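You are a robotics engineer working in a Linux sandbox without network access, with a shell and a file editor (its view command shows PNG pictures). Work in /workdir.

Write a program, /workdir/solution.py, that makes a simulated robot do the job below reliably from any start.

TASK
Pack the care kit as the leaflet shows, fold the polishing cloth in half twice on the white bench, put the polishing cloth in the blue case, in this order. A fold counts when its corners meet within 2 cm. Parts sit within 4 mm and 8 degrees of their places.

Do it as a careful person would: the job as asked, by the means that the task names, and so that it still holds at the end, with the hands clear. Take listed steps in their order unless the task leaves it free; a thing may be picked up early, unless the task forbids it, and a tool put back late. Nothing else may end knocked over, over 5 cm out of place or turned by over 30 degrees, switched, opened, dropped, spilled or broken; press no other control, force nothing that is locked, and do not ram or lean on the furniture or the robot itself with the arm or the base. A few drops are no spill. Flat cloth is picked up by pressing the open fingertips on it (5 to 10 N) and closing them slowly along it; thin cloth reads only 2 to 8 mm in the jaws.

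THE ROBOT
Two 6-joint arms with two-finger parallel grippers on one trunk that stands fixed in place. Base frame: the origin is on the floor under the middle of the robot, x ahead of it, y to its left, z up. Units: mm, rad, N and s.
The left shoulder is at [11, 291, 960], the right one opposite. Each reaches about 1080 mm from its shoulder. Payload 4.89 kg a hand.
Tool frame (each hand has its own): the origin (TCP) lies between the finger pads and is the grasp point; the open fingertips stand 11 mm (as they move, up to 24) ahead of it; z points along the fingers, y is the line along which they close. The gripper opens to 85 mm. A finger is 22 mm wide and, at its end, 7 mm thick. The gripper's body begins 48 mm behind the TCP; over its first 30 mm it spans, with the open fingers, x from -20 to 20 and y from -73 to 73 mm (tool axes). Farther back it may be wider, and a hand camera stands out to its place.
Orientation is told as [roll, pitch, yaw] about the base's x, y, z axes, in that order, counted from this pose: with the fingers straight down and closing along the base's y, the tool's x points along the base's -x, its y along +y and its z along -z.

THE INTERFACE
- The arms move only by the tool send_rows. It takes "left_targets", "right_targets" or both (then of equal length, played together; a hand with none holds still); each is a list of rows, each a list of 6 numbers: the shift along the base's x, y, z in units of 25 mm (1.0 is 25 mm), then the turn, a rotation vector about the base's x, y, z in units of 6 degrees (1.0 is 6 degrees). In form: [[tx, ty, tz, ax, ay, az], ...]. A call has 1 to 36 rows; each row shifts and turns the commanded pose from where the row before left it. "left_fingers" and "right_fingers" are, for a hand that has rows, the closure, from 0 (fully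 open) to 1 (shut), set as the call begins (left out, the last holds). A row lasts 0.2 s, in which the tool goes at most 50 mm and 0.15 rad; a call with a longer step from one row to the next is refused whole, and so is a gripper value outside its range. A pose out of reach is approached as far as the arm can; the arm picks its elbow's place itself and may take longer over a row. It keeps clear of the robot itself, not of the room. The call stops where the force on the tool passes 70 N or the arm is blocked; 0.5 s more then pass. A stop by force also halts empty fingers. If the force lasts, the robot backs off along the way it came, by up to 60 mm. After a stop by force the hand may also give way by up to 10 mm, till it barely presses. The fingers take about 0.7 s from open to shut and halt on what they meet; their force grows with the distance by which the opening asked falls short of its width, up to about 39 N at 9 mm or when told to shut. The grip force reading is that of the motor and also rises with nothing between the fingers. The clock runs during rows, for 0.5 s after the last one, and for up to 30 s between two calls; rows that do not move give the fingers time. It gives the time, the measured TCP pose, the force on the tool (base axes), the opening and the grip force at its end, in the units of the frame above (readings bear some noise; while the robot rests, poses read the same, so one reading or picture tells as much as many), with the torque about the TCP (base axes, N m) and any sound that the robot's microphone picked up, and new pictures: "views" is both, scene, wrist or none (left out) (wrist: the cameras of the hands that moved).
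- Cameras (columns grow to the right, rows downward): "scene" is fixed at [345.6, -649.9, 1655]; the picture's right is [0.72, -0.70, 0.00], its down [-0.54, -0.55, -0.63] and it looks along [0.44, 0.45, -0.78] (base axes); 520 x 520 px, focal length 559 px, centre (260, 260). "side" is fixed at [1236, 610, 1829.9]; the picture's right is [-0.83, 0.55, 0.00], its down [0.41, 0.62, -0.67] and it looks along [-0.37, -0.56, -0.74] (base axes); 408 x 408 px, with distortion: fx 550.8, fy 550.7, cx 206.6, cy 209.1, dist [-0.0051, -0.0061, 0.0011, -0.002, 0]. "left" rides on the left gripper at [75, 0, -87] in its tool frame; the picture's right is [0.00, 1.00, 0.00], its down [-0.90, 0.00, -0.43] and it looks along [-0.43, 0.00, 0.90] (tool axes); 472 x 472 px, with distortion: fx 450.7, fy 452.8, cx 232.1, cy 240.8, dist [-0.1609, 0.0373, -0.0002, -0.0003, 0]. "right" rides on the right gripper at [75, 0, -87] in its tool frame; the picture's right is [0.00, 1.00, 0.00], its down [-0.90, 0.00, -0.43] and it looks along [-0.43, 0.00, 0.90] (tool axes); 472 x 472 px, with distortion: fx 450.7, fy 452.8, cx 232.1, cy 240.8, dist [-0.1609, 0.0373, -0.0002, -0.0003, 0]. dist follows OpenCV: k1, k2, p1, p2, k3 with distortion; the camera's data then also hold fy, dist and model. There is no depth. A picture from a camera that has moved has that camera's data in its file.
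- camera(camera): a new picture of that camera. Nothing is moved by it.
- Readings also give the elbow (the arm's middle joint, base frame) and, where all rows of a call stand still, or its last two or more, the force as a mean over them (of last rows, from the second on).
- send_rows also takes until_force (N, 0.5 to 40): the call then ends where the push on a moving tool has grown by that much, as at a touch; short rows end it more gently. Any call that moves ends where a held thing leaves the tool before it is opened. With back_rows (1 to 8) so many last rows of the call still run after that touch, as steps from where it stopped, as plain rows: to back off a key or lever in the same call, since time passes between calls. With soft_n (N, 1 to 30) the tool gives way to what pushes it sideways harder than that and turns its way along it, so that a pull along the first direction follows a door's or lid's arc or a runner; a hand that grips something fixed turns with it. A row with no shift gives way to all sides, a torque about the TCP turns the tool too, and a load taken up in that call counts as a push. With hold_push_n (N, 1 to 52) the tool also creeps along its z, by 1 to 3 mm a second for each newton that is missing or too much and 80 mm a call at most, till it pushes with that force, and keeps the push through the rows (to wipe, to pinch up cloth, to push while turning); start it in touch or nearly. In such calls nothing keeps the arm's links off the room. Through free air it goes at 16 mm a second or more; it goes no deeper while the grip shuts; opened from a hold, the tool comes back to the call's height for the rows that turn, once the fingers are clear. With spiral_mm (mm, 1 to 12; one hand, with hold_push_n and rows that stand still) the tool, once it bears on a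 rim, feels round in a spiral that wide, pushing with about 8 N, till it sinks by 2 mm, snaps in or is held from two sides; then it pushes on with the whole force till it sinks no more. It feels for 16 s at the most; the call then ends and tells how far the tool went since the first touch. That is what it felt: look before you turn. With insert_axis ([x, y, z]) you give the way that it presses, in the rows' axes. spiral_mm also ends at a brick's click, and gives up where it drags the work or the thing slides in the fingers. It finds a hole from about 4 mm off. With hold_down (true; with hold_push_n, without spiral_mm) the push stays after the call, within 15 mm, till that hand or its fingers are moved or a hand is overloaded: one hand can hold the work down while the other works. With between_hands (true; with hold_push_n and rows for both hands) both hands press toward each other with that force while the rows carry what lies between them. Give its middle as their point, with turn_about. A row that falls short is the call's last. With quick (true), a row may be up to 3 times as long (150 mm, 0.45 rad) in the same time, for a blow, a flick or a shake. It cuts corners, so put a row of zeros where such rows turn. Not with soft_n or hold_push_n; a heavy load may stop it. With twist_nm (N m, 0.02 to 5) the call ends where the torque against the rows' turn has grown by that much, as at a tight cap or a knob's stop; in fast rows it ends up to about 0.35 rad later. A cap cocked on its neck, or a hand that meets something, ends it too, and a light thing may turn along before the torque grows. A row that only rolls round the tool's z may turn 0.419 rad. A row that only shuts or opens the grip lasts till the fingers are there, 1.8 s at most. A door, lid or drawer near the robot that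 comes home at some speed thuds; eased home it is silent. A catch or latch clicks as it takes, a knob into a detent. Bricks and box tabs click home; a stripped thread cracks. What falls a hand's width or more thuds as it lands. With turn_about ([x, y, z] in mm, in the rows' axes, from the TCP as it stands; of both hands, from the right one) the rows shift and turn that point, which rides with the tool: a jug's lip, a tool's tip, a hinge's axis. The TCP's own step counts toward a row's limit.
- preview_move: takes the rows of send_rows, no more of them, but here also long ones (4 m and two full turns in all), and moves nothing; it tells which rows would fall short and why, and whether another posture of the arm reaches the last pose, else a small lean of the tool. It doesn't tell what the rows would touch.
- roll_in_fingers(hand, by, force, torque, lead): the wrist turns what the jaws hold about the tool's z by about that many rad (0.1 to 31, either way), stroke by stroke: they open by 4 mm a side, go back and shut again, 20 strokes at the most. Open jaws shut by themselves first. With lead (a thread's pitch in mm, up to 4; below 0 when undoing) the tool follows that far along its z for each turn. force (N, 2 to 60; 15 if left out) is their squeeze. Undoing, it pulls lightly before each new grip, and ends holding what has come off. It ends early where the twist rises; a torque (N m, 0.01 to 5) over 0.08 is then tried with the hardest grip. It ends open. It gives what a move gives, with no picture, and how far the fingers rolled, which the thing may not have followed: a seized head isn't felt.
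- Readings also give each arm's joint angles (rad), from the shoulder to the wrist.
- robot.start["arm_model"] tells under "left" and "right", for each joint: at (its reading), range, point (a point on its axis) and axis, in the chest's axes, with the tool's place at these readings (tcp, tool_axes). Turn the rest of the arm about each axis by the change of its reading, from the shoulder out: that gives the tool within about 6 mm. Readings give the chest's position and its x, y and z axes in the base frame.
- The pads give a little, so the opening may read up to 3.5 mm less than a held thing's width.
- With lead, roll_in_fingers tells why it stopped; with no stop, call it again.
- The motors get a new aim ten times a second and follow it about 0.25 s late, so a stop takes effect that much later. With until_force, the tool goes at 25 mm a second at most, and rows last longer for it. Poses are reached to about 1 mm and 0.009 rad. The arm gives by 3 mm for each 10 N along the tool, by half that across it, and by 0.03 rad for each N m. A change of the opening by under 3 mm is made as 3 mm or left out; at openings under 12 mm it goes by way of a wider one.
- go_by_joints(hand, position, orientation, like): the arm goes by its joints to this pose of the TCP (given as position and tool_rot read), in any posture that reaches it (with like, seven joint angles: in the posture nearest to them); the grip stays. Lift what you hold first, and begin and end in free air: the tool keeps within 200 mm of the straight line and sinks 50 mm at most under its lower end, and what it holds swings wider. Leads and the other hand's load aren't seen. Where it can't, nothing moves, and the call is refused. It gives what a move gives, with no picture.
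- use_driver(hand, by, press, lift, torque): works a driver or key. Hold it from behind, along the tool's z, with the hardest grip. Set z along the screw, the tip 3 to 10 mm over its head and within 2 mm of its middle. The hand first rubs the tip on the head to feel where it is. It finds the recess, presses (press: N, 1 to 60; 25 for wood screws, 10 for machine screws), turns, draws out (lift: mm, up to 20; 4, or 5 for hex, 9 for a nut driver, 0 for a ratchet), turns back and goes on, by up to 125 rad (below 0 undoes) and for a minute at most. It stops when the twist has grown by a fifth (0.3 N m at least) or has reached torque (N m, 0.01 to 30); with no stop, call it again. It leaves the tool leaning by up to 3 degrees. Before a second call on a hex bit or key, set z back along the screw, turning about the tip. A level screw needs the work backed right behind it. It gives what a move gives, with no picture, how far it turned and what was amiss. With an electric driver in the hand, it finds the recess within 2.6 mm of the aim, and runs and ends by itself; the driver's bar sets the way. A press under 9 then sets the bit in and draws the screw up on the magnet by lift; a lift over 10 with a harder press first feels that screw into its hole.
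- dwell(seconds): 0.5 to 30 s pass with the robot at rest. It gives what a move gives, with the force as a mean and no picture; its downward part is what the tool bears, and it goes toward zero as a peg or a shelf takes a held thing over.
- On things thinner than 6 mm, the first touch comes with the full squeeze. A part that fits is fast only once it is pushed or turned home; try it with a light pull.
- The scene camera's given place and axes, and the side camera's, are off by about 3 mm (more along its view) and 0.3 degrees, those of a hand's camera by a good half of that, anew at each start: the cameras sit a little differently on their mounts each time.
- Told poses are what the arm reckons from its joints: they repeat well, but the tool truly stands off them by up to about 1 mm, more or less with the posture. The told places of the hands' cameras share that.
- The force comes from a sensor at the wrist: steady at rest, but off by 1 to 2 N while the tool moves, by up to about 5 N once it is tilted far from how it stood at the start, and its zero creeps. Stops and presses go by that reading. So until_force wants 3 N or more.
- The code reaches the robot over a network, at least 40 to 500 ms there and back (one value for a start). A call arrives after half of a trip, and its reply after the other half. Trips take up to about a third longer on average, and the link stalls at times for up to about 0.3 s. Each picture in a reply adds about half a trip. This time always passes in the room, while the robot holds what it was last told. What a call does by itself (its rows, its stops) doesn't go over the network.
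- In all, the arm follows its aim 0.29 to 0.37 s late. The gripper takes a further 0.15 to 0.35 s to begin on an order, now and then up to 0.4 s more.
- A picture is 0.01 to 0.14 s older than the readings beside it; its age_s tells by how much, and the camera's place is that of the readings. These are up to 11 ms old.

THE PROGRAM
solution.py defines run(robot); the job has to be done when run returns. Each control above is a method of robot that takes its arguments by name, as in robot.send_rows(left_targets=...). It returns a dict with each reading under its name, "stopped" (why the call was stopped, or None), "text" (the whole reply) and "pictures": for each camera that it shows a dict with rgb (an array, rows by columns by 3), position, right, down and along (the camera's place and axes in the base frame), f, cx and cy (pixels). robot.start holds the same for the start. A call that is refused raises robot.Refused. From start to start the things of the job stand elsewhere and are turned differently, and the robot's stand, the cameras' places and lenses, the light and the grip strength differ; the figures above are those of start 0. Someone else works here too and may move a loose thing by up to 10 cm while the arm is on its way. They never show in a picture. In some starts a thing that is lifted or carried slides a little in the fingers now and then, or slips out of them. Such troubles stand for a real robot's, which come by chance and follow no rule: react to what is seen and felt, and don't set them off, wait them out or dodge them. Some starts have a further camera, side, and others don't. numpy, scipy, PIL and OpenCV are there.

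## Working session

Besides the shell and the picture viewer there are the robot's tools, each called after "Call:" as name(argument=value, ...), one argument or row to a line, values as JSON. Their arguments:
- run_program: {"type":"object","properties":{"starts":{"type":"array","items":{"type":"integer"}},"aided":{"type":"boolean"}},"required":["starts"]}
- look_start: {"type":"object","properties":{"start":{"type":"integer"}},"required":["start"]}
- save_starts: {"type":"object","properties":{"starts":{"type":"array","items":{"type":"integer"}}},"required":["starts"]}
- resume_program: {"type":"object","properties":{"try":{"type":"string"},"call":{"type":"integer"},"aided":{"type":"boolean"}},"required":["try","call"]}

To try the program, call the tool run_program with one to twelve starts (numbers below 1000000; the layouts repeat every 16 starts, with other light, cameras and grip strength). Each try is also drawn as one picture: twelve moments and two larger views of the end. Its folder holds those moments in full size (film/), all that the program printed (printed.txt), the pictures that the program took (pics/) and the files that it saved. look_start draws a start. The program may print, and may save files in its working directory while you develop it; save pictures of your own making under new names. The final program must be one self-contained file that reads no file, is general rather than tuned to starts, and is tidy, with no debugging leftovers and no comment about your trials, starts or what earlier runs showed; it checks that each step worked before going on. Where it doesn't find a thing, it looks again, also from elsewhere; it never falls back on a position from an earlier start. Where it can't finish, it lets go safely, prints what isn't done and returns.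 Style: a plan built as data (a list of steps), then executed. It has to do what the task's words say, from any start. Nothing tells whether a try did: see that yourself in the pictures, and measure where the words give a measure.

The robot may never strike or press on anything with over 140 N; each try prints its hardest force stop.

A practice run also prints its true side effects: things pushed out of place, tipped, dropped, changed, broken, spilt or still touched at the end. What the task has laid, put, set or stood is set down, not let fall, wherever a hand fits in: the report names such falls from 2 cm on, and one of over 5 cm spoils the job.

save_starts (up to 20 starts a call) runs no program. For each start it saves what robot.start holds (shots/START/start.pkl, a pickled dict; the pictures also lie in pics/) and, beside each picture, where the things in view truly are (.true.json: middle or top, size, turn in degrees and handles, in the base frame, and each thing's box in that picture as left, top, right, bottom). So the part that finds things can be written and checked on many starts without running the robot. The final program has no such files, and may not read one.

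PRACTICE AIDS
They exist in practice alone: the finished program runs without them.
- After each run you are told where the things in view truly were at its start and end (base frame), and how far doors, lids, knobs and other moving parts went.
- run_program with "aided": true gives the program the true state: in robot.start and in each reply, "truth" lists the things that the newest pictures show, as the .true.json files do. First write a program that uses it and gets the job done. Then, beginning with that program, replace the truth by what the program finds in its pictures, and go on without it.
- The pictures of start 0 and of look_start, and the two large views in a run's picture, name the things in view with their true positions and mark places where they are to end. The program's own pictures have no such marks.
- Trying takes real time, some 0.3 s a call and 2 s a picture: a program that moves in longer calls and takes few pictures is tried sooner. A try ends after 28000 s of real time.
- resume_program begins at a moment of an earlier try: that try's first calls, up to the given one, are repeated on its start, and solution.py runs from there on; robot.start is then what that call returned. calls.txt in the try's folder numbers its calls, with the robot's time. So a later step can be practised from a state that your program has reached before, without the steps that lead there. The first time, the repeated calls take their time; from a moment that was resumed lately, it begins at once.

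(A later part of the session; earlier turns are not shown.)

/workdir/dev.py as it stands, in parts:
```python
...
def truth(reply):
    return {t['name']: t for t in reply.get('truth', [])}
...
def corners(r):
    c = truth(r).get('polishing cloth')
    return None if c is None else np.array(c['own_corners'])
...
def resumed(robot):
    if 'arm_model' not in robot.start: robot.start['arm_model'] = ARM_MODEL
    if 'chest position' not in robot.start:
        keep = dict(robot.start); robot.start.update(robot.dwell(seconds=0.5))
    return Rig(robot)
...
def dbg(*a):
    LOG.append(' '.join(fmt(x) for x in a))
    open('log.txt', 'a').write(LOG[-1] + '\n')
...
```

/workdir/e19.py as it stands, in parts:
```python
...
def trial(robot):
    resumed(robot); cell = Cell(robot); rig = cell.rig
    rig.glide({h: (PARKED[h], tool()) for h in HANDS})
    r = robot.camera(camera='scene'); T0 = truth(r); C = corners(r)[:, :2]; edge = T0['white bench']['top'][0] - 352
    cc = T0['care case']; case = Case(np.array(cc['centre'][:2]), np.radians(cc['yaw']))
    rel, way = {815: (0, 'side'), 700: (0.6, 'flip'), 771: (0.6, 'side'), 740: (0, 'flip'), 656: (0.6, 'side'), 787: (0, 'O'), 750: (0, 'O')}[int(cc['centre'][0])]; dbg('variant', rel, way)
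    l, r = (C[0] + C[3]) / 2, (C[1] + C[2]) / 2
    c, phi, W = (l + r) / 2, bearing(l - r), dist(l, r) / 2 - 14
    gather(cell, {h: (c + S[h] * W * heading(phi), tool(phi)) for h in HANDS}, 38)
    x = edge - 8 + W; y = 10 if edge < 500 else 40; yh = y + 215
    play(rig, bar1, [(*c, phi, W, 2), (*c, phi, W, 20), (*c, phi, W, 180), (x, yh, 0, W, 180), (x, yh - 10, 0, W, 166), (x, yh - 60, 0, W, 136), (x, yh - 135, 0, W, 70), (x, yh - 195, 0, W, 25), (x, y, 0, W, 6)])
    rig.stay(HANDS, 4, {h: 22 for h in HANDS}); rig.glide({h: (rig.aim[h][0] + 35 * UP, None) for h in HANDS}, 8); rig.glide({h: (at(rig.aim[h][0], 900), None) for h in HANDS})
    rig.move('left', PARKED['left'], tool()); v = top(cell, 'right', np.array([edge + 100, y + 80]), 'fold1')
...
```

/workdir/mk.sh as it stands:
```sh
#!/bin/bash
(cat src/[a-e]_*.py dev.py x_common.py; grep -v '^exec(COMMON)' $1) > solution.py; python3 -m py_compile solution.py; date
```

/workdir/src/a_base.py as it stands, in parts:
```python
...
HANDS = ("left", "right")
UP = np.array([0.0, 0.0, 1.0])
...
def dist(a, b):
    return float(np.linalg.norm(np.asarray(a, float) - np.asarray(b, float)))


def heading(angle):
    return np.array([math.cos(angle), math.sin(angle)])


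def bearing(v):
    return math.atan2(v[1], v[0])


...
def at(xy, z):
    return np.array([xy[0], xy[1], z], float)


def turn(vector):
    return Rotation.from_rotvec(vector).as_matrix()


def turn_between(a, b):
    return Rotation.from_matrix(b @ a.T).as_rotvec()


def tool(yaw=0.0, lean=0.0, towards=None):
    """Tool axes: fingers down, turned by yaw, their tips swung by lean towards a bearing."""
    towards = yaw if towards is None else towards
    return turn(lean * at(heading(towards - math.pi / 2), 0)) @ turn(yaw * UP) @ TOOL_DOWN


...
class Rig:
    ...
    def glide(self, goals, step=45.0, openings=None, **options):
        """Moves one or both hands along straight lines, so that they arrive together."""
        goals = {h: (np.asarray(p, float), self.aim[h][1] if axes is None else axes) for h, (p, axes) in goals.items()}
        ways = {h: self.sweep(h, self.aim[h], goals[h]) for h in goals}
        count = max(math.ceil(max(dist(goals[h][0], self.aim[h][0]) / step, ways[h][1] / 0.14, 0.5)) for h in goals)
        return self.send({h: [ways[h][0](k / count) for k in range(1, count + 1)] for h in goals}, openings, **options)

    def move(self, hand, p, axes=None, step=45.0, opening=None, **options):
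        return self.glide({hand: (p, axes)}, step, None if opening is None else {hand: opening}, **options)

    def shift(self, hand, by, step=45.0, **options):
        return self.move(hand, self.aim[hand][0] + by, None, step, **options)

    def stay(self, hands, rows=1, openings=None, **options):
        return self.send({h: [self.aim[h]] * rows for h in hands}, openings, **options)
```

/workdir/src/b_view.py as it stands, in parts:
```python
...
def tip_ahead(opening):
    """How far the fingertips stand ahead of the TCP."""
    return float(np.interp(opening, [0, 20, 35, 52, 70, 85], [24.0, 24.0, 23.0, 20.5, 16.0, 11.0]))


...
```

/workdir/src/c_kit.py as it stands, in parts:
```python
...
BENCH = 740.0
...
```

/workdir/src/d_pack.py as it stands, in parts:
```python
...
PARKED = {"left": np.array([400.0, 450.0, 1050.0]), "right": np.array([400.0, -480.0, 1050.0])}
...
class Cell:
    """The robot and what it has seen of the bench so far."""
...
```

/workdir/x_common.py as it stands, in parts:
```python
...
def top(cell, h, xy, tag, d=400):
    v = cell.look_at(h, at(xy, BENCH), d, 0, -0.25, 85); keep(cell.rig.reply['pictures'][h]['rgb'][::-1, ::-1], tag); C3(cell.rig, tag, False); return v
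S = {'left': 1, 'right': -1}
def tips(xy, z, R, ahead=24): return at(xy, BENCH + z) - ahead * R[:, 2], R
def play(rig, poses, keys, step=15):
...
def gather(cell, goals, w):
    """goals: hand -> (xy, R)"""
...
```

```bash
cd /workdir && cat >> x_common.py <<'E'
import traceback
def run(robot):
    try: trial(robot)
    except Exception as e: dbg('TROUBLE', traceback.format_exc()[-500:])
q = np.pi / 2
def preview(rig, paths):
    call = {}
    for h, poses in paths.items():
        rows = []; was = rig.aim[h]
        for p, R in poses:
            rows.append([float(v) for v in (*((p - was[0]) / 25), *(np.degrees(turn_between(was[1], R)) / 6))]); was = (p, R)
        call[h + '_targets'] = rows
    r = rig.robot.preview_move(**call); return r['text'] if 'text' in r else r
def bar1(x, y, phi, W, z):
    return {h: tips(np.array([x, y]) + S[h] * W * heading(phi), z, tool(phi)) for h in HANDS}
def side_tool(h, lean, splay=0.12, cam=1):
    R = tool(-S[h] * q * cam, lean, 0.0)
    return R @ turn([0, -splay * cam, 0])
def OFF(rig, tag):
    c = corners(rig.robot.camera(camera='scene'))
    dbg(tag, 'c0-c3', str((c[0] - c[3]).astype(int)), 'c1-c2', str((c[1] - c[2]).astype(int)), 'c1', str(c[1].astype(int))); return c
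E
cat > e20.py <<'E'
def previews(rig):
    for edge in (405, 455, 605):
        for y0 in (0, 90):
            for splay, cam in ((0.12, 1), (0.4, 1), (0.7, 1), (0.5, -1)):
                lean = 0.77; paths = {}
                for h in HANDS:
                    R = side_tool(h, lean, splay, cam); up = R[:, 1] * np.sign(R[2, 1]); N = np.array([edge, y0 + S[h] * 60])
                    pose = lambda out, z, w: (at(N - [out, 0], BENCH + z) + up * w / 2 - R[:, 2] * tip_ahead(w), R)
                    paths[h] = [tips(N + [60, S[h] * 80], 200, side_tool(h, 0.2, splay, cam)), pose(50, 60, 80), pose(50, -42, 80), pose(5, -42, 80), pose(5, 5, 20)]
                dbg(edge, y0, splay, cam, preview(rig, paths)[:330].replace('hand would fall short', '').replace("the arm would meet", ''))
def trial(robot):
    resumed(robot); cell = Cell(robot); rig = cell.rig
    rig.glide({h: (PARKED[h], tool()) for h in HANDS})
    r = robot.camera(camera='scene'); T0 = truth(r); C = corners(r)[:, :2]; edge = T0['white bench']['top'][0] - 352
    key = int(T0['care case']['centre'][0])
    if key == 700: return previews(rig)
    sign, inset = {815: (1, 14), 771: (-1, 14), 740: (1, 22), 656: (-1, 22)}[key]; dbg('variant', sign, inset)
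    l, r = (C[0] + C[3]) / 2, (C[1] + C[2]) / 2
    c, phi, W = (l + r) / 2, bearing(l - r), dist(l, r) / 2 - inset
    gather(cell, {h: (c + S[h] * W * heading(phi), tool(phi)) for h in HANDS}, 38)
    x = edge + 25 + W; y = 95 if sign > 0 else 300; d = -sign; yh = y - 215 * d
    play(rig, bar1, [(*c, phi, W, 2), (*c, phi, W, 20), (*c, phi, W - 1, 184)]); OFF(rig, 'lifted')
    play(rig, bar1, [(*c, phi, W - 1, 184), (x, yh, 0, W - 1, 184)]); was = W - 1
    for n, slack in enumerate((6, 2.5, 0, 1)):
        w = W - slack
        play(rig, bar1, [(x, yh, 0, was, 184), (x, yh, 0, w, 184)]); was = w; OFF(rig, 'hang %.1f' % slack)
        keys = [(x, yh, 0, w, 184), (x, yh + 10 * d, 0, w, 166), (x, yh + 60 * d, 0, w, 136), (x, yh + 135 * d, 0, w, 70), (x, yh + 195 * d, 0, w, 25), (x, y, 0, w, 6)]
        play(rig, bar1, keys); OFF(rig, ' laid')
        if n < 3: play(rig, bar1, [keys[-1], (x, y, 0, w, 20), (x, y - 100 * d, 0, w, 184), keys[0]], 20)
    was = x
    for dx in (10, -20) if sign < 0 else (-20, 10):
        play(rig, bar1, [(was, y, 0, w, 6), (x + dx, y, 0, w, 6)], 8); was = x + dx; OFF(rig, 'drag %d' % dx)
    play(rig, bar1, [(was, y, 0, w, 6), (x - 10, y, 0, w, 6)], 8); OFF(rig, 'drag -10')
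    rig.stay(HANDS, 4, {h: 22 for h in HANDS}); rig.glide({h: (rig.aim[h][0] + 35 * UP, None) for h in HANDS}, 8); rig.glide({h: (at(rig.aim[h][0], 900), None) for h in HANDS})
    c = OFF(rig, 'free'); rig.move('right', PARKED['right'], tool())
    top_layer, under = ((1, 2), (0, 3)) if False else (None, None)
    mid = c[:, :2].mean(0); top(cell, 'left', mid + [0, 80 * d], 'fold1')
    t = (0, 1) if c[0][2] + c[1][2] > c[2][2] + c[3][2] else (3, 2); u = (3, 2) if t == (0, 1) else (0, 1)
    way = np.sign((c[list(u)] - c[list(t)])[:, 0].sum()); lead = max(t, key=lambda i: way * c[i][0]); dbg('top', t, way)
    p = c[lead][:2] + [-way * 45, 25 * d]
    if way > 0: p[0] = min(p[0], 860)
    for F in (3, 5):
        rig.move('left', *tips(p, 40, tool()), opening=0); rig.move('left', *tips(p, 6, tool()), 10); rig.stay(['left'], 4, hold_push_n=F)
        rig.shift('left', np.array([way * 9, 0, 0]), 3, hold_push_n=F); OFF(rig, 'dragged'); rig.shift('left', UP * 30, 10); OFF(rig, ' up')
    top(cell, 'left', mid + [0, 80 * d], 'tidied')
E
./mk.sh e20.py
```

```text
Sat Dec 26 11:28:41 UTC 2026
```

Call:
run_program(
  starts=[16,18,20,22,23],
  aided=true,
)

```text
start 16: the program ran to its end; ended at 31 s after 12 calls; force stops 0; side effects: ck cloth is still touched; picture: runs/024_start16/film.png
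truly, at the start (base frame, mm): care case middle [815.0, -401.0, 752.0], turned -85.0 degrees; glass cleaner bottle middle [970.0, -164.0, 778.0], turned -120.0 degrees; brass gland middle [699.0, -196.0, 759.0], turned -137.0 degrees; grease tub middle [870.0, -186.0, 758.0], turned 66.0 degrees; stopping plug middle [612.0, -363.0, 754.0], turned 4.0 degrees; drying capsule middle [622.0, -228.0, 761.0], turned 98.0 degrees; touch-up paint pot middle [768.0, -155.0, 758.0], turned 46.0 degrees; polishing cloth middle [798.0, 104.0, 741.0], its own corners [[606.0, 265.0, 741.0], [640.0, -77.0, 741.0], [980.0, -50.0, 741.0], [947.0, 291.0, 741.0]], 100% lying open; white bench top [907.0, -50.0, 740.0], turned -90.0 degrees; blue case top [784.0, -404.0, 744.0], turned -85.0 degrees
truly, at the end (base frame, mm): care case middle [815.0, -401.0, 752.0], turned -85.0 degrees; glass cleaner bottle middle [970.0, -164.0, 778.0], turned -120.0 degrees; brass gland middle [699.0, -196.0, 759.0], turned -137.0 degrees; grease tub middle [870.0, -186.0, 758.0], turned 66.0 degrees; stopping plug middle [612.0, -363.0, 754.0], turned 4.0 degrees; drying capsule middle [622.0, -228.0, 761.0], turned 98.0 degrees; touch-up paint pot middle [768.0, -155.0, 758.0], turned 46.0 degrees; polishing cloth middle [736.0, 303.0, 842.0], its own corners [[918.0, 310.0, 763.0], [575.0, 301.0, 760.0], [562.0, 295.0, 762.0], [906.0, 299.0, 762.0]], 8% lying open; white bench top [907.0, -50.0, 740.0], turned -90.0 degrees; blue case top [784.0, -404.0, 744.0], turned -85.0 degrees

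start 18: the program ran to its end; ended at 15 s after 26 calls; force stops 0; side effects: none; picture: runs/024_start18/film.png
truly, at the start (base frame, mm): care case middle [700.0, -385.0, 752.0], turned 85.0 degrees; glass cleaner bottle middle [508.0, -124.0, 778.0], turned -10.0 degrees; brass gland middle [578.0, -185.0, 759.0], turned -127.0 degrees; grease tub middle [732.0, -196.0, 758.0], turned 38.0 degrees; stopping plug middle [501.0, -244.0, 754.0], turned 58.0 degrees; drying capsule middle [671.0, -187.0, 761.0], turned 70.0 degrees; touch-up paint pot middle [767.0, -131.0, 758.0], turned -59.0 degrees; polishing cloth middle [673.0, 155.0, 741.0], its own corners [[532.0, 362.0, 741.0], [471.0, 24.0, 741.0], [806.0, -43.0, 741.0], [867.0, 295.0, 741.0]], 100% lying open; white bench top [807.0, 0.0, 740.0], turned -90.0 degrees; blue case top [731.0, -387.0, 744.0], turned 85.0 degrees
truly, at the end (base frame, mm): care case middle [700.0, -385.0, 752.0], turned 85.0 degrees; glass cleaner bottle middle [508.0, -124.0, 778.0], turned -10.0 degrees; brass gland middle [578.0, -185.0, 759.0], turned -127.0 degrees; grease tub middle [732.0, -196.0, 758.0], turned 38.0 degrees; stopping plug middle [501.0, -244.0, 754.0], turned 58.0 degrees; drying capsule middle [671.0, -187.0, 761.0], turned 70.0 degrees; touch-up paint pot middle [767.0, -131.0, 758.0], turned -59.0 degrees; polishing cloth middle [673.0, 155.0, 741.0], its own corners [[532.0, 362.0, 741.0], [471.0, 24.0, 741.0], [806.0, -43.0, 741.0], [867.0, 295.0, 741.0]], 100% lying open; white bench top [807.0, 0.0, 740.0], turned -90.0 degrees; blue case top [731.0, -387.0, 744.0], turned 85.0 degrees

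start 20: the program ran to its end; ended at 123 s after 61 calls; force stops 0; side effects: none; picture: runs/024_start20/film.png
truly, at the start (base frame, mm): care case middle [771.0, -457.0, 752.0], turned -157.0 degrees; glass cleaner bottle middle [796.0, -159.0, 778.0], turned 46.0 degrees; brass gland middle [953.0, -210.0, 759.0], turned -60.0 degrees; grease tub middle [892.0, -194.0, 758.0], turned -55.0 degrees; stopping plug middle [663.0, -172.0, 754.0], turned -176.0 degrees; drying capsule middle [667.0, -226.0, 761.0], turned 141.0 degrees; touch-up paint pot middle [809.0, -236.0, 758.0], turned 78.0 degrees; polishing cloth middle [768.0, 102.0, 741.0], its own corners [[569.0, 254.0, 741.0], [618.0, -86.0, 741.0], [957.0, -44.0, 741.0], [908.0, 296.0, 741.0]], 100% lying open; white bench top [907.0, -50.0, 740.0], turned -90.0 degrees; blue case top [759.0, -429.0, 744.0], turned -157.0 degrees
truly, at the end (base frame, mm): care case middle [771.0, -457.0, 752.0], turned -157.0 degrees; glass cleaner bottle middle [796.0, -159.0, 778.0], turned 46.0 degrees; brass gland middle [953.0, -210.0, 759.0], turned -60.0 degrees; grease tub middle [892.0, -194.0, 758.0], turned -55.0 degrees; stopping plug middle [663.0, -172.0, 754.0], turned -176.0 degrees; drying capsule middle [667.0, -226.0, 761.0], turned 141.0 degrees; touch-up paint pot middle [809.0, -236.0, 758.0], turned 78.0 degrees; polishing cloth middle [729.0, 224.0, 742.0], its own corners [[906.0, 150.0, 741.0], [568.0, 143.0, 741.0], [567.0, 126.0, 741.0], [909.0, 149.0, 743.0]], 53% lying open; white bench top [907.0, -50.0, 740.0], turned -90.0 degrees; blue case top [759.0, -429.0, 744.0], turned -157.0 degrees

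start 22: the program ran to its end; ended at 104 s after 61 calls; force stops 0; side effects: none; picture: runs/024_start22/film.png
truly, at the start (base frame, mm): care case middle [740.0, -456.0, 752.0], turned -23.0 degrees; glass cleaner bottle middle [768.0, -183.0, 778.0], turned 35.0 degrees; brass gland middle [574.0, -163.0, 759.0], turned -7.0 degrees; grease tub middle [964.0, -234.0, 758.0], turned 131.0 degrees; stopping plug middle [858.0, -147.0, 754.0], turned -122.0 degrees; drying capsule middle [864.0, -227.0, 761.0], turned -180.0 degrees; touch-up paint pot middle [685.0, -150.0, 758.0], turned -164.0 degrees; polishing cloth middle [777.0, 79.0, 741.0], its own corners [[591.0, 247.0, 741.0], [612.0, -96.0, 741.0], [953.0, -82.0, 741.0], [933.0, 261.0, 741.0]], 100% lying open; white bench top [907.0, -50.0, 740.0], turned -90.0 degrees; blue case top [728.0, -485.0, 744.0], turned -23.0 degrees
truly, at the end (base frame, mm): care case middle [740.0, -456.0, 752.0], turned -23.0 degrees; glass cleaner bottle middle [768.0, -183.0, 778.0], turned 35.0 degrees; brass gland middle [574.0, -163.0, 759.0], turned -7.0 degrees; grease tub middle [964.0, -234.0, 758.0], turned 131.0 degrees; stopping plug middle [858.0, -147.0, 754.0], turned -122.0 degrees; drying capsule middle [864.0, -227.0, 761.0], turned -180.0 degrees; touch-up paint pot middle [685.0, -150.0, 758.0], turned -164.0 degrees; polishing cloth middle [717.0, 171.0, 742.0], its own corners [[885.0, 270.0, 741.0], [542.0, 250.0, 743.0], [554.0, 248.0, 741.0], [892.0, 244.0, 741.0]], 52% lying open; white bench top [907.0, -50.0, 740.0], turned -90.0 degrees; blue case top [728.0, -485.0, 744.0], turned -23.0 degrees

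start 23: the program ran to its end; ended at 99 s after 61 calls; force stops 0; side effects: none; picture: runs/024_start23/film.png
truly, at the start (base frame, mm): care case middle [656.0, -445.0, 752.0], turned 1.0 degrees; glass cleaner bottle middle [845.0, -246.0, 778.0], turned -112.0 degrees; brass gland middle [688.0, -246.0, 759.0], turned 56.0 degrees; grease tub middle [819.0, -182.0, 758.0], turned -77.0 degrees; stopping plug middle [733.0, -193.0, 754.0], turned 159.0 degrees; drying capsule middle [868.0, -390.0, 761.0], turned 100.0 degrees; touch-up paint pot middle [559.0, -234.0, 758.0], turned 43.0 degrees; polishing cloth middle [650.0, 48.0, 741.0], its own corners [[459.0, 209.0, 741.0], [491.0, -132.0, 741.0], [832.0, -107.0, 741.0], [800.0, 235.0, 741.0]], 100% lying open; white bench top [807.0, -100.0, 740.0], turned -90.0 degrees; blue case top [656.0, -476.0, 744.0], turned 1.0 degrees; leaflet middle [996.0, -98.0, 873.0], turned -93.0 degrees
truly, at the end (base frame, mm): care case middle [656.0, -445.0, 752.0], turned 1.0 degrees; glass cleaner bottle middle [845.0, -246.0, 778.0], turned -112.0 degrees; brass gland middle [688.0, -246.0, 759.0], turned 56.0 degrees; grease tub middle [819.0, -182.0, 758.0], turned -77.0 degrees; stopping plug middle [733.0, -193.0, 754.0], turned 159.0 degrees; drying capsule middle [868.0, -390.0, 761.0], turned 100.0 degrees; touch-up paint pot middle [559.0, -234.0, 758.0], turned 43.0 degrees; polishing cloth middle [611.0, 224.0, 742.0], its own corners [[797.0, 150.0, 741.0], [457.0, 146.0, 741.0], [430.0, 150.0, 732.0], [769.0, 129.0, 741.0]], 55% lying open; white bench top [807.0, -100.0, 740.0], turned -90.0 degrees; blue case top [656.0, -476.0, 744.0], turned 1.0 degrees
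```

```bash
cd /workdir && for s in 16 18 20 22 23; do echo == $s; cat runs/024_start$s/log.txt; done
```

```text
== 16
variant 1 14
  shut None [3.20 3.80 765.9 6.60] [5.20 3.00 765.7 6.50]
lifted c0-c3 [-9 10  1] c1-c2 [-5  9 -3] c1 [796 -58 760]
SHORT None [737.6 310 0 156.6 184] [left [894.7 309.8 944.4] [894.1 310.0 948.0]] [right [582.4 300.6 944.1] [581.0 310.0 948.0]]
TROUBLE y", line 1245, in trial
    play(rig, bar1, [(*c, phi, W - 1, 184), (x, yh, 0, W - 1, 184)]); was = W - 1
    ~~~~^^^^^^^^^^^^^^^^^^^^^^^^^^^^^^^^^^^^^^^^^^^^^^^^^^^^^^^^^^^^
  File "solution.py", line 1187, in play
    dbg('SHORT', rig.reply['stopped'], keys[-1], *[(h, rig.pose(h)[0], paths[h][-1][0]) for h in paths]); raise Trouble('short')
                                                                                                          ^^^^^^^^^^^^^^^^^^^^^^
<run_path>.Trouble: short

== 18
405 0 0.12 1 left : row 3, 4 (row 3:  the robot's body; short by 16.0 mm and 0.0 rad; another posture of the arm reaches the last pose)
right : row 3, 4 (row 3:  the robot's body; short by 16.0 mm and 0.0 rad; another posture of the arm reaches the last pose)
405 0 0.40 1 left : row 3, 4, 5 (row 3:  the robot's body; short by 44.0 mm and 0.0 rad; no clear posture reaches the last pose from here; it does with the tool turned by [0.07, 0.244, -0.07] rad about the base axes)
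right : row 3, 4, 5 (row 3:  the robot's body; s
405 0 0.70 1 left : row 3, 4, 5 (row 3:  the robot's body; short by 68.0 mm and 0.0 rad; no clear posture reaches the last pose from here; it does with the tool turned by [0.122, 0.192, -0.122] rad about the base axes)
right : row 3, 4, 5 (row 3:  the robot's body;
405 0 0.50 -1 left : row 3, 4, 5 (row 3:  the robot's body; short by 54.0 mm and 0.0 rad; no clear posture reaches the last pose from here; it does with the tool turned by [-0.087, -0.227, 0.087] rad about the base axes)
right : row 3, 4, 5 (row 3:  the robot's body
405 90 0.12 1 left : row 3, 4 (row 3:  the robot's body; short by 23.0 mm and 0.0 rad; another posture of the arm reaches the last pose)
right : row 3, 4 (row 3:  the robot's body; short by 8.0 mm and 0.0 rad; another posture of the arm reaches the last pose)
405 90 0.40 1 left : row 2, 3, 4, 5 (row 2:  the robot's body; short by 58.0 mm and 0.192 rad; no clear posture reaches the last pose from here; it does with the tool turned by [0.07, 0.244, -0.07] rad about the base axes)
right : row 3, 4, 5 (row 3:  the robot's bo
405 90 0.70 1 left : row 2, 3, 4, 5 (row 2:  the robot's body; short by 74.0 mm and 0.244 rad; no clear posture reaches the last pose from here; it does with the tool turned by [0.122, 0.192, -0.122] rad about the base axes)
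right : row 3, 4, 5 (row 3:  the robot's 
405 90 0.50 -1 left : row 2, 3, 4, 5 (row 2:  the robot's body; short by 68.0 mm and 0.227 rad; no clear posture reaches the last pose from here; it does with the tool turned by [-0.087, -0.227, 0.087] rad about the base axes)
right : row 3, 4, 5 (row 3:  the robot's
455 0 0.12 1 left : row 3 (row 3:  the robot's body; short by 8.0 mm and 0.0 rad; another posture of the arm reaches the last pose)
right : row 3 (row 3:  the robot's body; short by 7.0 mm and 0.0 rad; another posture of the arm reaches the last pose)
455 0 0.40 1 left : row 3 (row 3:  the robot's body; short by 18.0 mm and 0.0 rad; another posture of the arm reaches the last pose)
right : row 3 (row 3:  the robot's body; short by 17.0 mm and 0.0 rad; another posture of the arm reaches the last pose)
455 0 0.70 1 every row is in reach
455 0 0.50 -1 left : row 3 (row 3:  the robot's body; short by 16.0 mm and 0.0 rad; another posture of the arm reaches the last pose)
right : row 3 (row 3:  the robot's body; short by 14.0 mm and 0.0 rad; another posture of the arm reaches the last pose)
455 90 0.12 1 left : row 3 (row 3:  the robot's body; short by 16.0 mm and 0.0 rad; another posture of the arm reaches the last pose)
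455 90 0.40 1 left : row 3 (row 3:  the robot's body; short by 21.0 mm and 0.0 rad; another posture of the arm reaches the last pose)
455 90 0.70 1 left : row 3, 4, 5 (row 3:  the robot's body; short by 101.0 mm and 0.0 rad; no clear posture reaches the last pose from here; it does with the tool turned by [0.122, 0.192, -0.122] rad about the base axes)
455 90 0.50 -1 left : row 3 (row 3:  the robot's body; short by 65.0 mm and 0.0 rad; another posture of the arm reaches the last pose)
605 0 0.12 1 every row is in reach
605 0 0.40 1 every row is in reach
605 0 0.70 1 every row is in reach
605 0 0.50 -1 every row is in reach
605 90 0.12 1 every row is in reach
605 90 0.40 1 every row is in reach
605 90 0.70 1 every row is in reach
605 90 0.50 -1 every row is in reach
== 20
variant -1 14
  shut None [2.30 30.9 765.4 7.50] [4.90 4.30 765.4 6.90]
lifted c0-c3 [-7  9  1] c1-c2 [-11   8  -2] c1 [787 -58 760]
hang 6.0 c0-c3 [14  7  0] c1-c2 [14  8 -2] c1 [575  93 760]
 laid c0-c3 [13  0 -3] c1-c2 [11  2  0] c1 [573 144 741]
hang 2.5 c0-c3 [15  5  1] c1-c2 [15  2 -2] c1 [575  90 760]
 laid c0-c3 [13  2 -3] c1-c2 [12  1  0] c1 [574 143 741]
hang 0.0 c0-c3 [14  7  2] c1-c2 [16  7 -2] c1 [575  90 761]
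 laid c0-c3 [14  1 -3] c1-c2 [15  0  0] c1 [576 141 741]
hang 1.0 c0-c3 [15  9  1] c1-c2 [16  2 -2] c1 [576  87 760]
 laid c0-c3 [13  1 -3] c1-c2 [14  0  0] c1 [575 141 741]
drag 10 c0-c3 [11  2 -3] c1-c2 [10 -1 -1] c1 [579 143 741]
drag -20 c0-c3 [17 -1 -2] c1-c2 [22  2  1] c1 [568 143 741]
drag -10 c0-c3 [14  5 -2] c1-c2 [20 -2  0] c1 [569 143 741]
free c0-c3 [14  5 -2] c1-c2 [19 -2  0] c1 [568 143 741]
fold1 [[906, 149, 741], [568, 143, 741], [549, 145, 741], [892, 144, 743]] d01 338 d23 343 d03 15 d12 19 all 357 open 0.54 top 752 t97
top [3 2] 1.00
dragged c0-c3 [ 6  5 -2] c1-c2 [11  5  0] c1 [568 143 741]
 up c0-c3 [ 6  4 -2] c1-c2 [11  5  0] c1 [568 143 741]
dragged c0-c3 [-3  2 -2] c1-c2 [ 1 17  0] c1 [568 143 741]
 up c0-c3 [-3  1 -2] c1-c2 [ 1 17  0] c1 [568 143 741]
tidied [[906, 150, 741], [568, 143, 741], [567, 126, 741], [909, 149, 743]] d01 338 d23 343 d03 4 d12 17 all 343 open 0.53 top 756 t122
== 22
variant 1 22
  shut None [2.30 10.4 765.8 7.10] [2.10 27.3 765.5 6.30]
lifted c0-c3 [-12   7  -1] c1-c2 [-3  8 -1] c1 [776 -84 762]
hang 6.0 c0-c3 [13 13 -1] c1-c2 [11 16  1] c1 [564 324 764]
 laid c0-c3 [12  6  1] c1-c2 [9 1 3] c1 [564 252 744]
hang 2.5 c0-c3 [12 10  0] c1-c2 [11  9  0] c1 [563 324 763]
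 laid c0-c3 [12  5  1] c1-c2 [9 1 3] c1 [564 253 744]
hang 0.0 c0-c3 [20  4  2] c1-c2 [13 11 -1] c1 [567 315 762]
 laid c0-c3 [15  4  1] c1-c2 [10  2  2] c1 [565 254 743]
hang 1.0 c0-c3 [14  4  1] c1-c2 [13 11 -1] c1 [567 323 762]
 laid c0-c3 [13  3  1] c1-c2 [11  2  2] c1 [565 254 743]
drag -20 c0-c3 [8 5 2] c1-c2 [7 4 2] c1 [550 255 743]
drag 10 c0-c3 [24  6  0] c1-c2 [16  5  2] c1 [573 251 743]
drag -10 c0-c3 [10  6  1] c1-c2 [4 7 2] c1 [558 255 743]
free c0-c3 [9 7 2] c1-c2 [3 7 2] c1 [557 255 743]
fold1 [[901, 251, 743], [557, 255, 743], [554, 248, 741], [892, 244, 741]] d01 344 d23 338 d03 12 d12 8 all 347 open 0.51 top 753 t85
top [0 1] -1.00
dragged c0-c3 [ 1 15  0] c1-c2 [-5  5  2] c1 [549 253 743]
 up c0-c3 [ 0 16  0] c1-c2 [-5  5  2] c1 [549 253 743]
dragged c0-c3 [-7 25  0] c1-c2 [-12   3   1] c1 [542 251 742]
 up c0-c3 [-7 26  0] c1-c2 [-12   2   2] c1 [542 250 743]
tidied [[885, 270, 741], [542, 250, 743], [554, 248, 741], [892, 244, 741]] d01 344 d23 338 d03 27 d12 12 all 350 open 0.52 top 757 t104
== 23
variant -1 22
  shut None [2.00 38.2 765.5 6.80] [2.00 38.7 765.4 6.90]
lifted c0-c3 [-22   6  -2] c1-c2 [-3  7  0] c1 [ 655 -115  762]
hang 6.0 c0-c3 [13 11 -2] c1-c2 [14 33  1] c1 [468 107 764]
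 laid c0-c3 [12 -1 -3] c1-c2 [11  2  0] c1 [465 144 741]
hang 2.5 c0-c3 [11 10 -1] c1-c2 [12  4 -1] c1 [466  95 763]
 laid c0-c3 [10 -1 -3] c1-c2 [11  1 -1] c1 [465 142 741]
hang 0.0 c0-c3 [15 13 -2] c1-c2 [14 11 -1] c1 [469  91 762]
 laid c0-c3 [13  0 -2] c1-c2 [11  1  0] c1 [465 141 741]
hang 1.0 c0-c3 [22  3 -3] c1-c2 [13 14 -1] c1 [467  93 762]
 laid c0-c3 [12  0 -2] c1-c2 [11  1  0] c1 [465 141 741]
drag 10 c0-c3 [10  1 -2] c1-c2 [ 7  0 -1] c1 [468 145 741]
drag -20 c0-c3 [14 -4 -2] c1-c2 [17  6  2] c1 [457 146 741]
drag -10 c0-c3 [13  3  0] c1-c2 [15  2  1] c1 [457 146 741]
free c0-c3 [13  3  0] c1-c2 [15  2  1] c1 [457 146 741]
fold1 [[797, 150, 741], [457, 146, 741], [442, 144, 740], [784, 147, 741]] d01 340 d23 342 d03 13 d12 15 all 355 open 0.53 top 753 t79
top [0 1] -1.00
dragged c0-c3 [20 12  0] c1-c2 [22 -1  5] c1 [457 146 741]
 up c0-c3 [21 12  0] c1-c2 [22 -1  5] c1 [457 146 741]
dragged c0-c3 [27 21  0] c1-c2 [27 -4 10] c1 [457 146 741]
 up c0-c3 [28 21  0] c1-c2 [27 -4  9] c1 [457 146 741]
tidied [[797, 150, 741], [457, 146, 741], [430, 150, 732], [769, 129, 741]] d01 340 d23 340 d03 35 d12 29 all 367 open 0.55 top 759 t99
```

```bash
cd /workdir && cat src/c_kit.py
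```

```text
# ---------------------------------------------------------------- the kit

BENCH = 740.0
CASE_HALF = np.array([135.0, 145.0])
CASE_FLOOR = BENCH + 4
CASE_RIM = BENCH + 24
INSERT_TOP = BENCH + 20
INSERT_FROM = 81.0
HOLE_ROW = 112.0


@dataclass(frozen=True)
class Part:
    """A part's bands are (bottom z, radius, top z, radius, colour, sides), from the bottom up."""
    name: str
    hole_x: float
    hole: float
    width: float
    tips: float
    symmetry: int
    bands: tuple

    @property
    def height(self):
        return self.bands[-1][2]

    @property
    def radius(self):
        return max(band[1] for band in self.bands)

    @property
    def colours(self):
        return sorted({band[4] for band in self.bands} - {"pale"})

    @property
    def hexagonal(self):
        return self.symmetry == 6

    @property
    def sunk(self):
        """What shows of the part when it sits in its hole."""
        depth = INSERT_TOP - CASE_FLOOR
        return replace(self, bands=tuple((max(band[0], depth), *band[1:]) for band in self.bands if band[2] > depth))


KIT = (
    Part("glass cleaner bottle", -107.5, 32.0, 30.0, 22.0, 0,
         ((0, 14.6, 18.6, 14.6, "cyan", 36), (18.6, 14.6, 46.4, 14.6, "pale", 36), (46.4, 14.6, 54.6, 14.6, "cyan", 36),
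          (54.6, 14.6, 62.8, 6.6, "cyan", 36), (62.8, 9, 76.5, 9, "pale", 36))),
    Part("brass gland", -64.5, 24.0, 26.0, 19.5, 6,
         ((0, 10.3, 18.2, 10.3, "yellow", 36), (18.2, 14.7, 22.5, 14.7, "yellow", 6), (22.5, 11, 29.4, 11, "yellow", 36),
          (29.4, 14.7, 39, 14.7, "yellow", 6), (39, 6.3, 39, 6.3, "black", 36))),
    Part("grease tub", -21.5, 37.0, 36.0, 22.5, 1,
         ((0, 17.3, 30, 17.3, "pale", 36), (30, 18, 36.7, 18, "red", 36))),
    Part("stopping plug", 21.5, 21.0, 23.0, 18.5, 6,
         ((0, 9.2, 18.7, 9.2, "black", 36), (18.7, 13.2, 29.7, 13.2, "black", 6))),
    Part("drying capsule", 64.5, 28.0, 26.0, 20.0, 0,
         ((0, 11.9, 14.1, 11.9, "green", 36), (14.1, 11.9, 32.4, 11.9, "pale", 36), (32.4, 11.9, 35.1, 11.9, "green", 36),
          (35.1, 11.9, 42.5, 12.8, "pale", 36))),
    Part("touch-up paint pot", 107.5, 31.0, 29.5, 20.0, 0,
         ((0, 13.7, 16.2, 13.7, "amber", 36), (16.2, 13.7, 30.7, 13.7, "pale", 36), (30.7, 13.7, 35.9, 13.7, "amber", 36),
          (35.9, 15, 36, 15, "pale", 36), (38.3, 11.3, 38.3, 11.3, "amber", 36))),
)


@dataclass
class Sighting:
    """Where a part is: the middle of its foot, its axes and how well the picture bears that out."""
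    foot: np.ndarray
    axes: np.ndarray
    score: float = 0.0

    @property
    def yaw(self):
        return bearing(self.axes[:, 0])

    @property
    def upright(self):
        return self.axes[2, 2] > 0.9


def draw_part(view, part, foot, axes, margin):
    """How the part would look: the corner of a patch of the picture, and each colour's cover of it."""
    outlines = [view.project(foot + np.vstack([ring(r0, z0, sides), ring(r1, z1, sides)]) @ axes.T)
                for z0, r0, z1, r1, _, sides in part.bands]
    everything = np.vstack(outlines)
    corner = np.floor(everything.min(0)).astype(int) - margin
    size = np.ceil(everything.max(0)).astype(int) + margin - corner
    if size.max() > 2 * len(view.rgb):
        return corner, None
    fine = 3
    canvas = np.full(size[::-1] * fine, -1, np.int8)
    eye = (view.position - foot) @ axes[:, 2]
    for k in sorted(range(len(outlines)), key=lambda k: -abs((part.bands[k][0] + part.bands[k][2]) / 2 - eye)):
        colour = part.bands[k][4]
        hull = cv2.convexHull(np.int32(((outlines[k] - corner + 0.5) * fine - 0.5) * 16))
        cv2.fillConvexPoly(canvas, hull, part.colours.index(colour) if colour in part.colours else 9, shift=4)
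    return corner, [cv2.resize(np.float32(canvas == k), tuple(size), interpolation=cv2.INTER_AREA)
                    for k in range(len(part.colours))]


def patch(image, corner, size):
    """A piece of an image, with zeros where it runs over the border."""
    shift = np.float32([[1, 0, -corner[0]], [0, 1, -corner[1]]])
    return cv2.warpAffine(image, shift, (int(size[0]), int(size[1])), flags=cv2.INTER_NEAREST)


def summit(scores):
    """The highest score, and its column and row to a fraction."""
    row, column = np.unravel_index(np.argmax(scores), scores.shape)
    place = np.array([column, row], float)
    for axis, line in enumerate((scores[row], scores[:, column])):
        k = int(place[axis])
        if 0 < k < len(line) - 1:
            place[axis] += 0.5 * (line[k + 1] - line[k - 1]) / max(2 * line[k] - line[k - 1] - line[k + 1], 1e-9)
    return float(scores[row, column]), place


def match_part(view, part, foot, axes, reach, blur):
    """Slides the drawn part over the picture by up to reach (mm): the best score and the shift in pixels."""
    scale = view.scale(foot + axes[:, 2] * part.height / 2)
    sigma, reach = blur * scale, int(reach * scale) + 1
    corner, covers = draw_part(view, part, foot, axes, int(2.5 * sigma))
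    if covers is None:
        return 0.0, np.zeros(2)
    size = np.array(covers[0].shape[::-1]) + 2 * reach
    clear = patch(view.clear, corner - reach, size)
    agreed = seen = expected = whole = 0
    for name, cover in zip(part.colours, covers):
        image = patch(view.colour(name), corner - reach, size) * clear
        detail = (image - cv2.GaussianBlur(image, (0, 0), sigma)
                  / np.maximum(cv2.GaussianBlur(clear, (0, 0), sigma), 1e-3)) * clear
        wanted = cover - cv2.GaussianBlur(cover, (0, 0), sigma)
        around = np.float32(cv2.GaussianBlur(sum(covers), (0, 0), sigma) > 0.08)
        agreed += cv2.matchTemplate(detail, wanted, cv2.TM_CCORR)
        seen += cv2.matchTemplate(detail ** 2, around, cv2.TM_CCORR)
        expected += cv2.matchTemplate(clear, wanted ** 2, cv2.TM_CCORR)
        whole += float((wanted ** 2).sum())
    expected = np.maximum(expected, 0.6 * whole + 1e-6)
    score, place = summit(agreed / np.sqrt(expected * np.maximum(seen, 0.5 * expected)))
    return score, place - reach


def fit_part(view, part, guess, reach, blur=2.0):
    """Moves a sighting over its level to where the picture fits best."""
    lift = guess.axes[:, 2] * part.height * 0.7
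    score, shift = match_part(view, part, guess.foot, guess.axes, reach, blur)
    middle = guess.foot + lift
    moved = at(view.locate(view.project(middle) + shift, middle[2]), middle[2])
    return Sighting(moved - lift, guess.axes, score)


def lid_text_yaw(view, part, foot):
    """The direction in which the two lines of text on a lid run; the upper line is the shorter."""
    steps = np.arange(-14, 14.1, 0.25)
    points = grid(steps, steps, part.height)
    ink = ramp(view.sample(view.rgb[..., 1], foot + points), 0.4, 0.8) * (np.hypot(*points.T[:2]) < 14)
    xy, ink = points[..., :2].reshape(-1, 2), ink.ravel() + 1e-9
    xy = xy - np.average(xy, 0, ink)
    yaws = np.radians(np.arange(0, 180, 1.0))
    rows = [np.histogram(xy @ heading(yaw + math.pi / 2), 280, (-14, 14), weights=ink)[0] for yaw in yaws]
    yaw = yaws[np.argmax((ndimage.gaussian_filter1d(rows, 3.0, axis=1) ** 2).sum(1))]
    upper_is_longer = (ink * (xy @ heading(yaw)) ** 2) @ (xy @ heading(yaw + math.pi / 2)) > 0
    return yaw + math.pi * upper_is_longer


def refine_part(view, part, guess, reach):
    """The exact place and turn of an upright part from a close view."""
    best = fit_part(view, part, fit_part(view, part, guess, reach, 4.0), 3.0)
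    if part.hexagonal:
        yaws = np.radians(np.arange(0, 60, 5))
        scores = np.array([fit_part(view, part, Sighting(best.foot, turn(yaw * UP)), 2.0).score for yaw in yaws])
        best.axes = turn(np.angle(scores @ np.exp(6j * yaws)) / 6 * UP)
    best = fit_part(view, part, best, 2.0)
    if part.symmetry == 1:
        best.axes = turn(lid_text_yaw(view, part, best.foot) * UP)
    return best


def blobs(view, part):
    """Pixels around which there is about as much of the part's colour as the part has."""
    image = sum(view.colour(name) for name in part.colours[-1:]) * view.clear
    sigma = 7.0 * view.focal[0] / max(view.position[2] - BENCH, 100.0)
    response = cv2.GaussianBlur(image, (0, 0), 0.7 * sigma) - cv2.GaussianBlur(image, (0, 0), 2 * sigma)
    peaks = np.argwhere((response == ndimage.maximum_filter(response, int(3 * sigma))) & (response > 0.015))
    return [peak[::-1] for peak in sorted(peaks, key=lambda peak: -response[tuple(peak)])[:25]]


def upright_sightings(view, part):
    """Every place in a picture at which the part might be standing."""
    found = []
    for pixel in blobs(view, part):
        xy = view.locate(pixel, BENCH + part.height / 2)
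        if dist(xy, view.position[:2]) < 1.3 * (view.position[2] - BENCH):
            rough = fit_part(view, part, Sighting(at(xy, BENCH), np.eye(3)), 25.0, 4.0)
            if rough.score > 0.4:
                found.append(fit_part(view, part, rough, 4.0, 4.0))
    return found


@dataclass
class Case:
    """The case's middle and turn. Its row of holes runs along its x, on the side of its +y."""
    xy: np.ndarray
    yaw: float

    def place(self, x, y):
        return self.xy + np.multiply.outer(x, heading(self.yaw)) + np.multiply.outer(y, heading(self.yaw + math.pi / 2))

    def local(self, xy):
        offset = np.asarray(xy)[..., :2] - self.xy
        return np.stack([offset @ heading(self.yaw), offset @ heading(self.yaw + math.pi / 2)], -1)

    def hole(self, part):
        return self.place(part.hole_x, HOLE_ROW)


def mosaic(views, name, points):
    """A colour's mean over the views that show each of the points, and whether any does."""
    total = sum(view.sample(view.colour(name) * view.clear, points) for view in views)
    count = sum(view.sample(view.clear, points) for view in views)
    return total / np.maximum(count, 1e-3), count > 0.5


def find_case(views):
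    """The blue tray with the pale insert along one side; None if no picture shows it."""
    step, half = 3.0, 72
    xs, ys = np.arange(100, 1400, step), np.arange(-1000, 700, step)
    blue, seen = (np.float32(image) for image in mosaic(views, "blue", grid(xs, ys, BENCH + 12)))
    offsets = grid(*[np.arange(-half, half + 1) * step] * 2, 0)
    best = (0.0, None)
    for yaw in np.radians(np.arange(0, 360, 3)):
        local = Case(np.zeros(2), yaw).local(offsets)
        inside = (np.abs(local) < CASE_HALF).all(-1)
        insert = (np.abs(local) < CASE_HALF - 7).all(-1) & (local[..., 1] > INSERT_FROM)
        pattern = np.float32(inside - 0.75 * insert)
        gain = 2 * cv2.matchTemplate(blue, pattern, cv2.TM_CCORR) - cv2.matchTemplate(seen, pattern ** 2, cv2.TM_CCORR)
        score, (column, row) = summit(gain / (pattern ** 2).sum())
        if score > best[0]:
            best = (score, Case(np.array([xs[0] + (row + half) * step, ys[0] + (column + half) * step]), yaw))
    return best[1] if best[0] > 0.5 else None


def hole_rims(view, case, parts, reach):
    """For each of these parts' holes, the rays to where the pale insert begins around it."""
    rims = []
    offsets = np.arange(-reach, reach + 0.01, 0.2)
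    spokes = ring(1.0, 0, 40)
    for part in parts:
        centre = at(case.hole(part), INSERT_TOP)
        points = centre + spokes[:, None] * (part.hole / 2 + offsets)[None, :, None]
        slope = ndimage.gaussian_filter1d(view.sample(view.rgb[..., 0], points), 2.5, axis=1, order=1) * 5
        found = []
        for spoke, line, clear in zip(spokes, slope, view.sample(view.clear, points)):
            strength, (k, _) = summit(line[None] * (clear > 0.99))
            if strength > 0.1 and 1 < k < len(line) - 2 and clear[max(int(k) - 6, 0):int(k) + 7].min() > 0.99:
                found.append(centre + spoke * (part.hole / 2 - reach + 0.2 * k))
        if len(found) >= 8:
            rims.append((part, view.rays(view.project(np.array(found)))))
    return rims


def rim_errors(view, case, rims):
    return np.concatenate([np.zeros(0)] + [np.linalg.norm(view.meet(rays, INSERT_TOP) - case.hole(part), axis=1)
                                           - part.hole / 2 for part, rays in rims])


def fit_case(view, case, parts, reaches=(9.0, 4.0, 2.0)):
    """The case's exact pose from the rims of empty holes, and how many whole rims bear it out."""
    pivot = np.mean([part.hole_x for part in parts]), HOLE_ROW

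    def moved(change):
        turned = Case(np.zeros(2), case.yaw + change[2] / 100)
        return Case(case.place(*pivot) + change[:2] - turned.place(*pivot), turned.yaw)

    for reach in reaches:
        rims = hole_rims(view, case, parts, reach)
        if not rims:
            return case, 0.0
        case = moved(least_squares(lambda c: np.r_[rim_errors(view, moved(c), rims), 0.3 * c[2]], np.zeros(3),
                                   loss="cauchy", f_scale=reach / 5).x)
    return case, float((np.abs(rim_errors(view, case, rims)) < 0.7).sum() / 40)


def calibrate_mount(views, case):
    """How the hand camera really sits: the mount with which all views agree on the holes."""
    fits = [(view, *fit_case(view, case, KIT)) for view in views]
    sights = [(view, hole_rims(view, seen, KIT, 2.0)) for view, seen, support in fits if support > 1.5]
    if len(sights) < 3:
        return None

    def errors(values):
        pose = Case(case.xy + values[6:8], case.yaw + values[8] / 100)
        for view, _ in sights:
            view.remount(values[:6] * [1, 1, 1, 0.002, 0.002, 0.002])
        return np.concatenate([rim_errors(view, pose, rims) for view, rims in sights] + [values[:6] * 1.0])

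    values = least_squares(errors, np.zeros(9), loss="soft_l1", f_scale=1.0).x
    return values[:6] * [1, 1, 1, 0.002, 0.002, 0.002], Case(case.xy + values[6:8], case.yaw + values[8] / 100)
```

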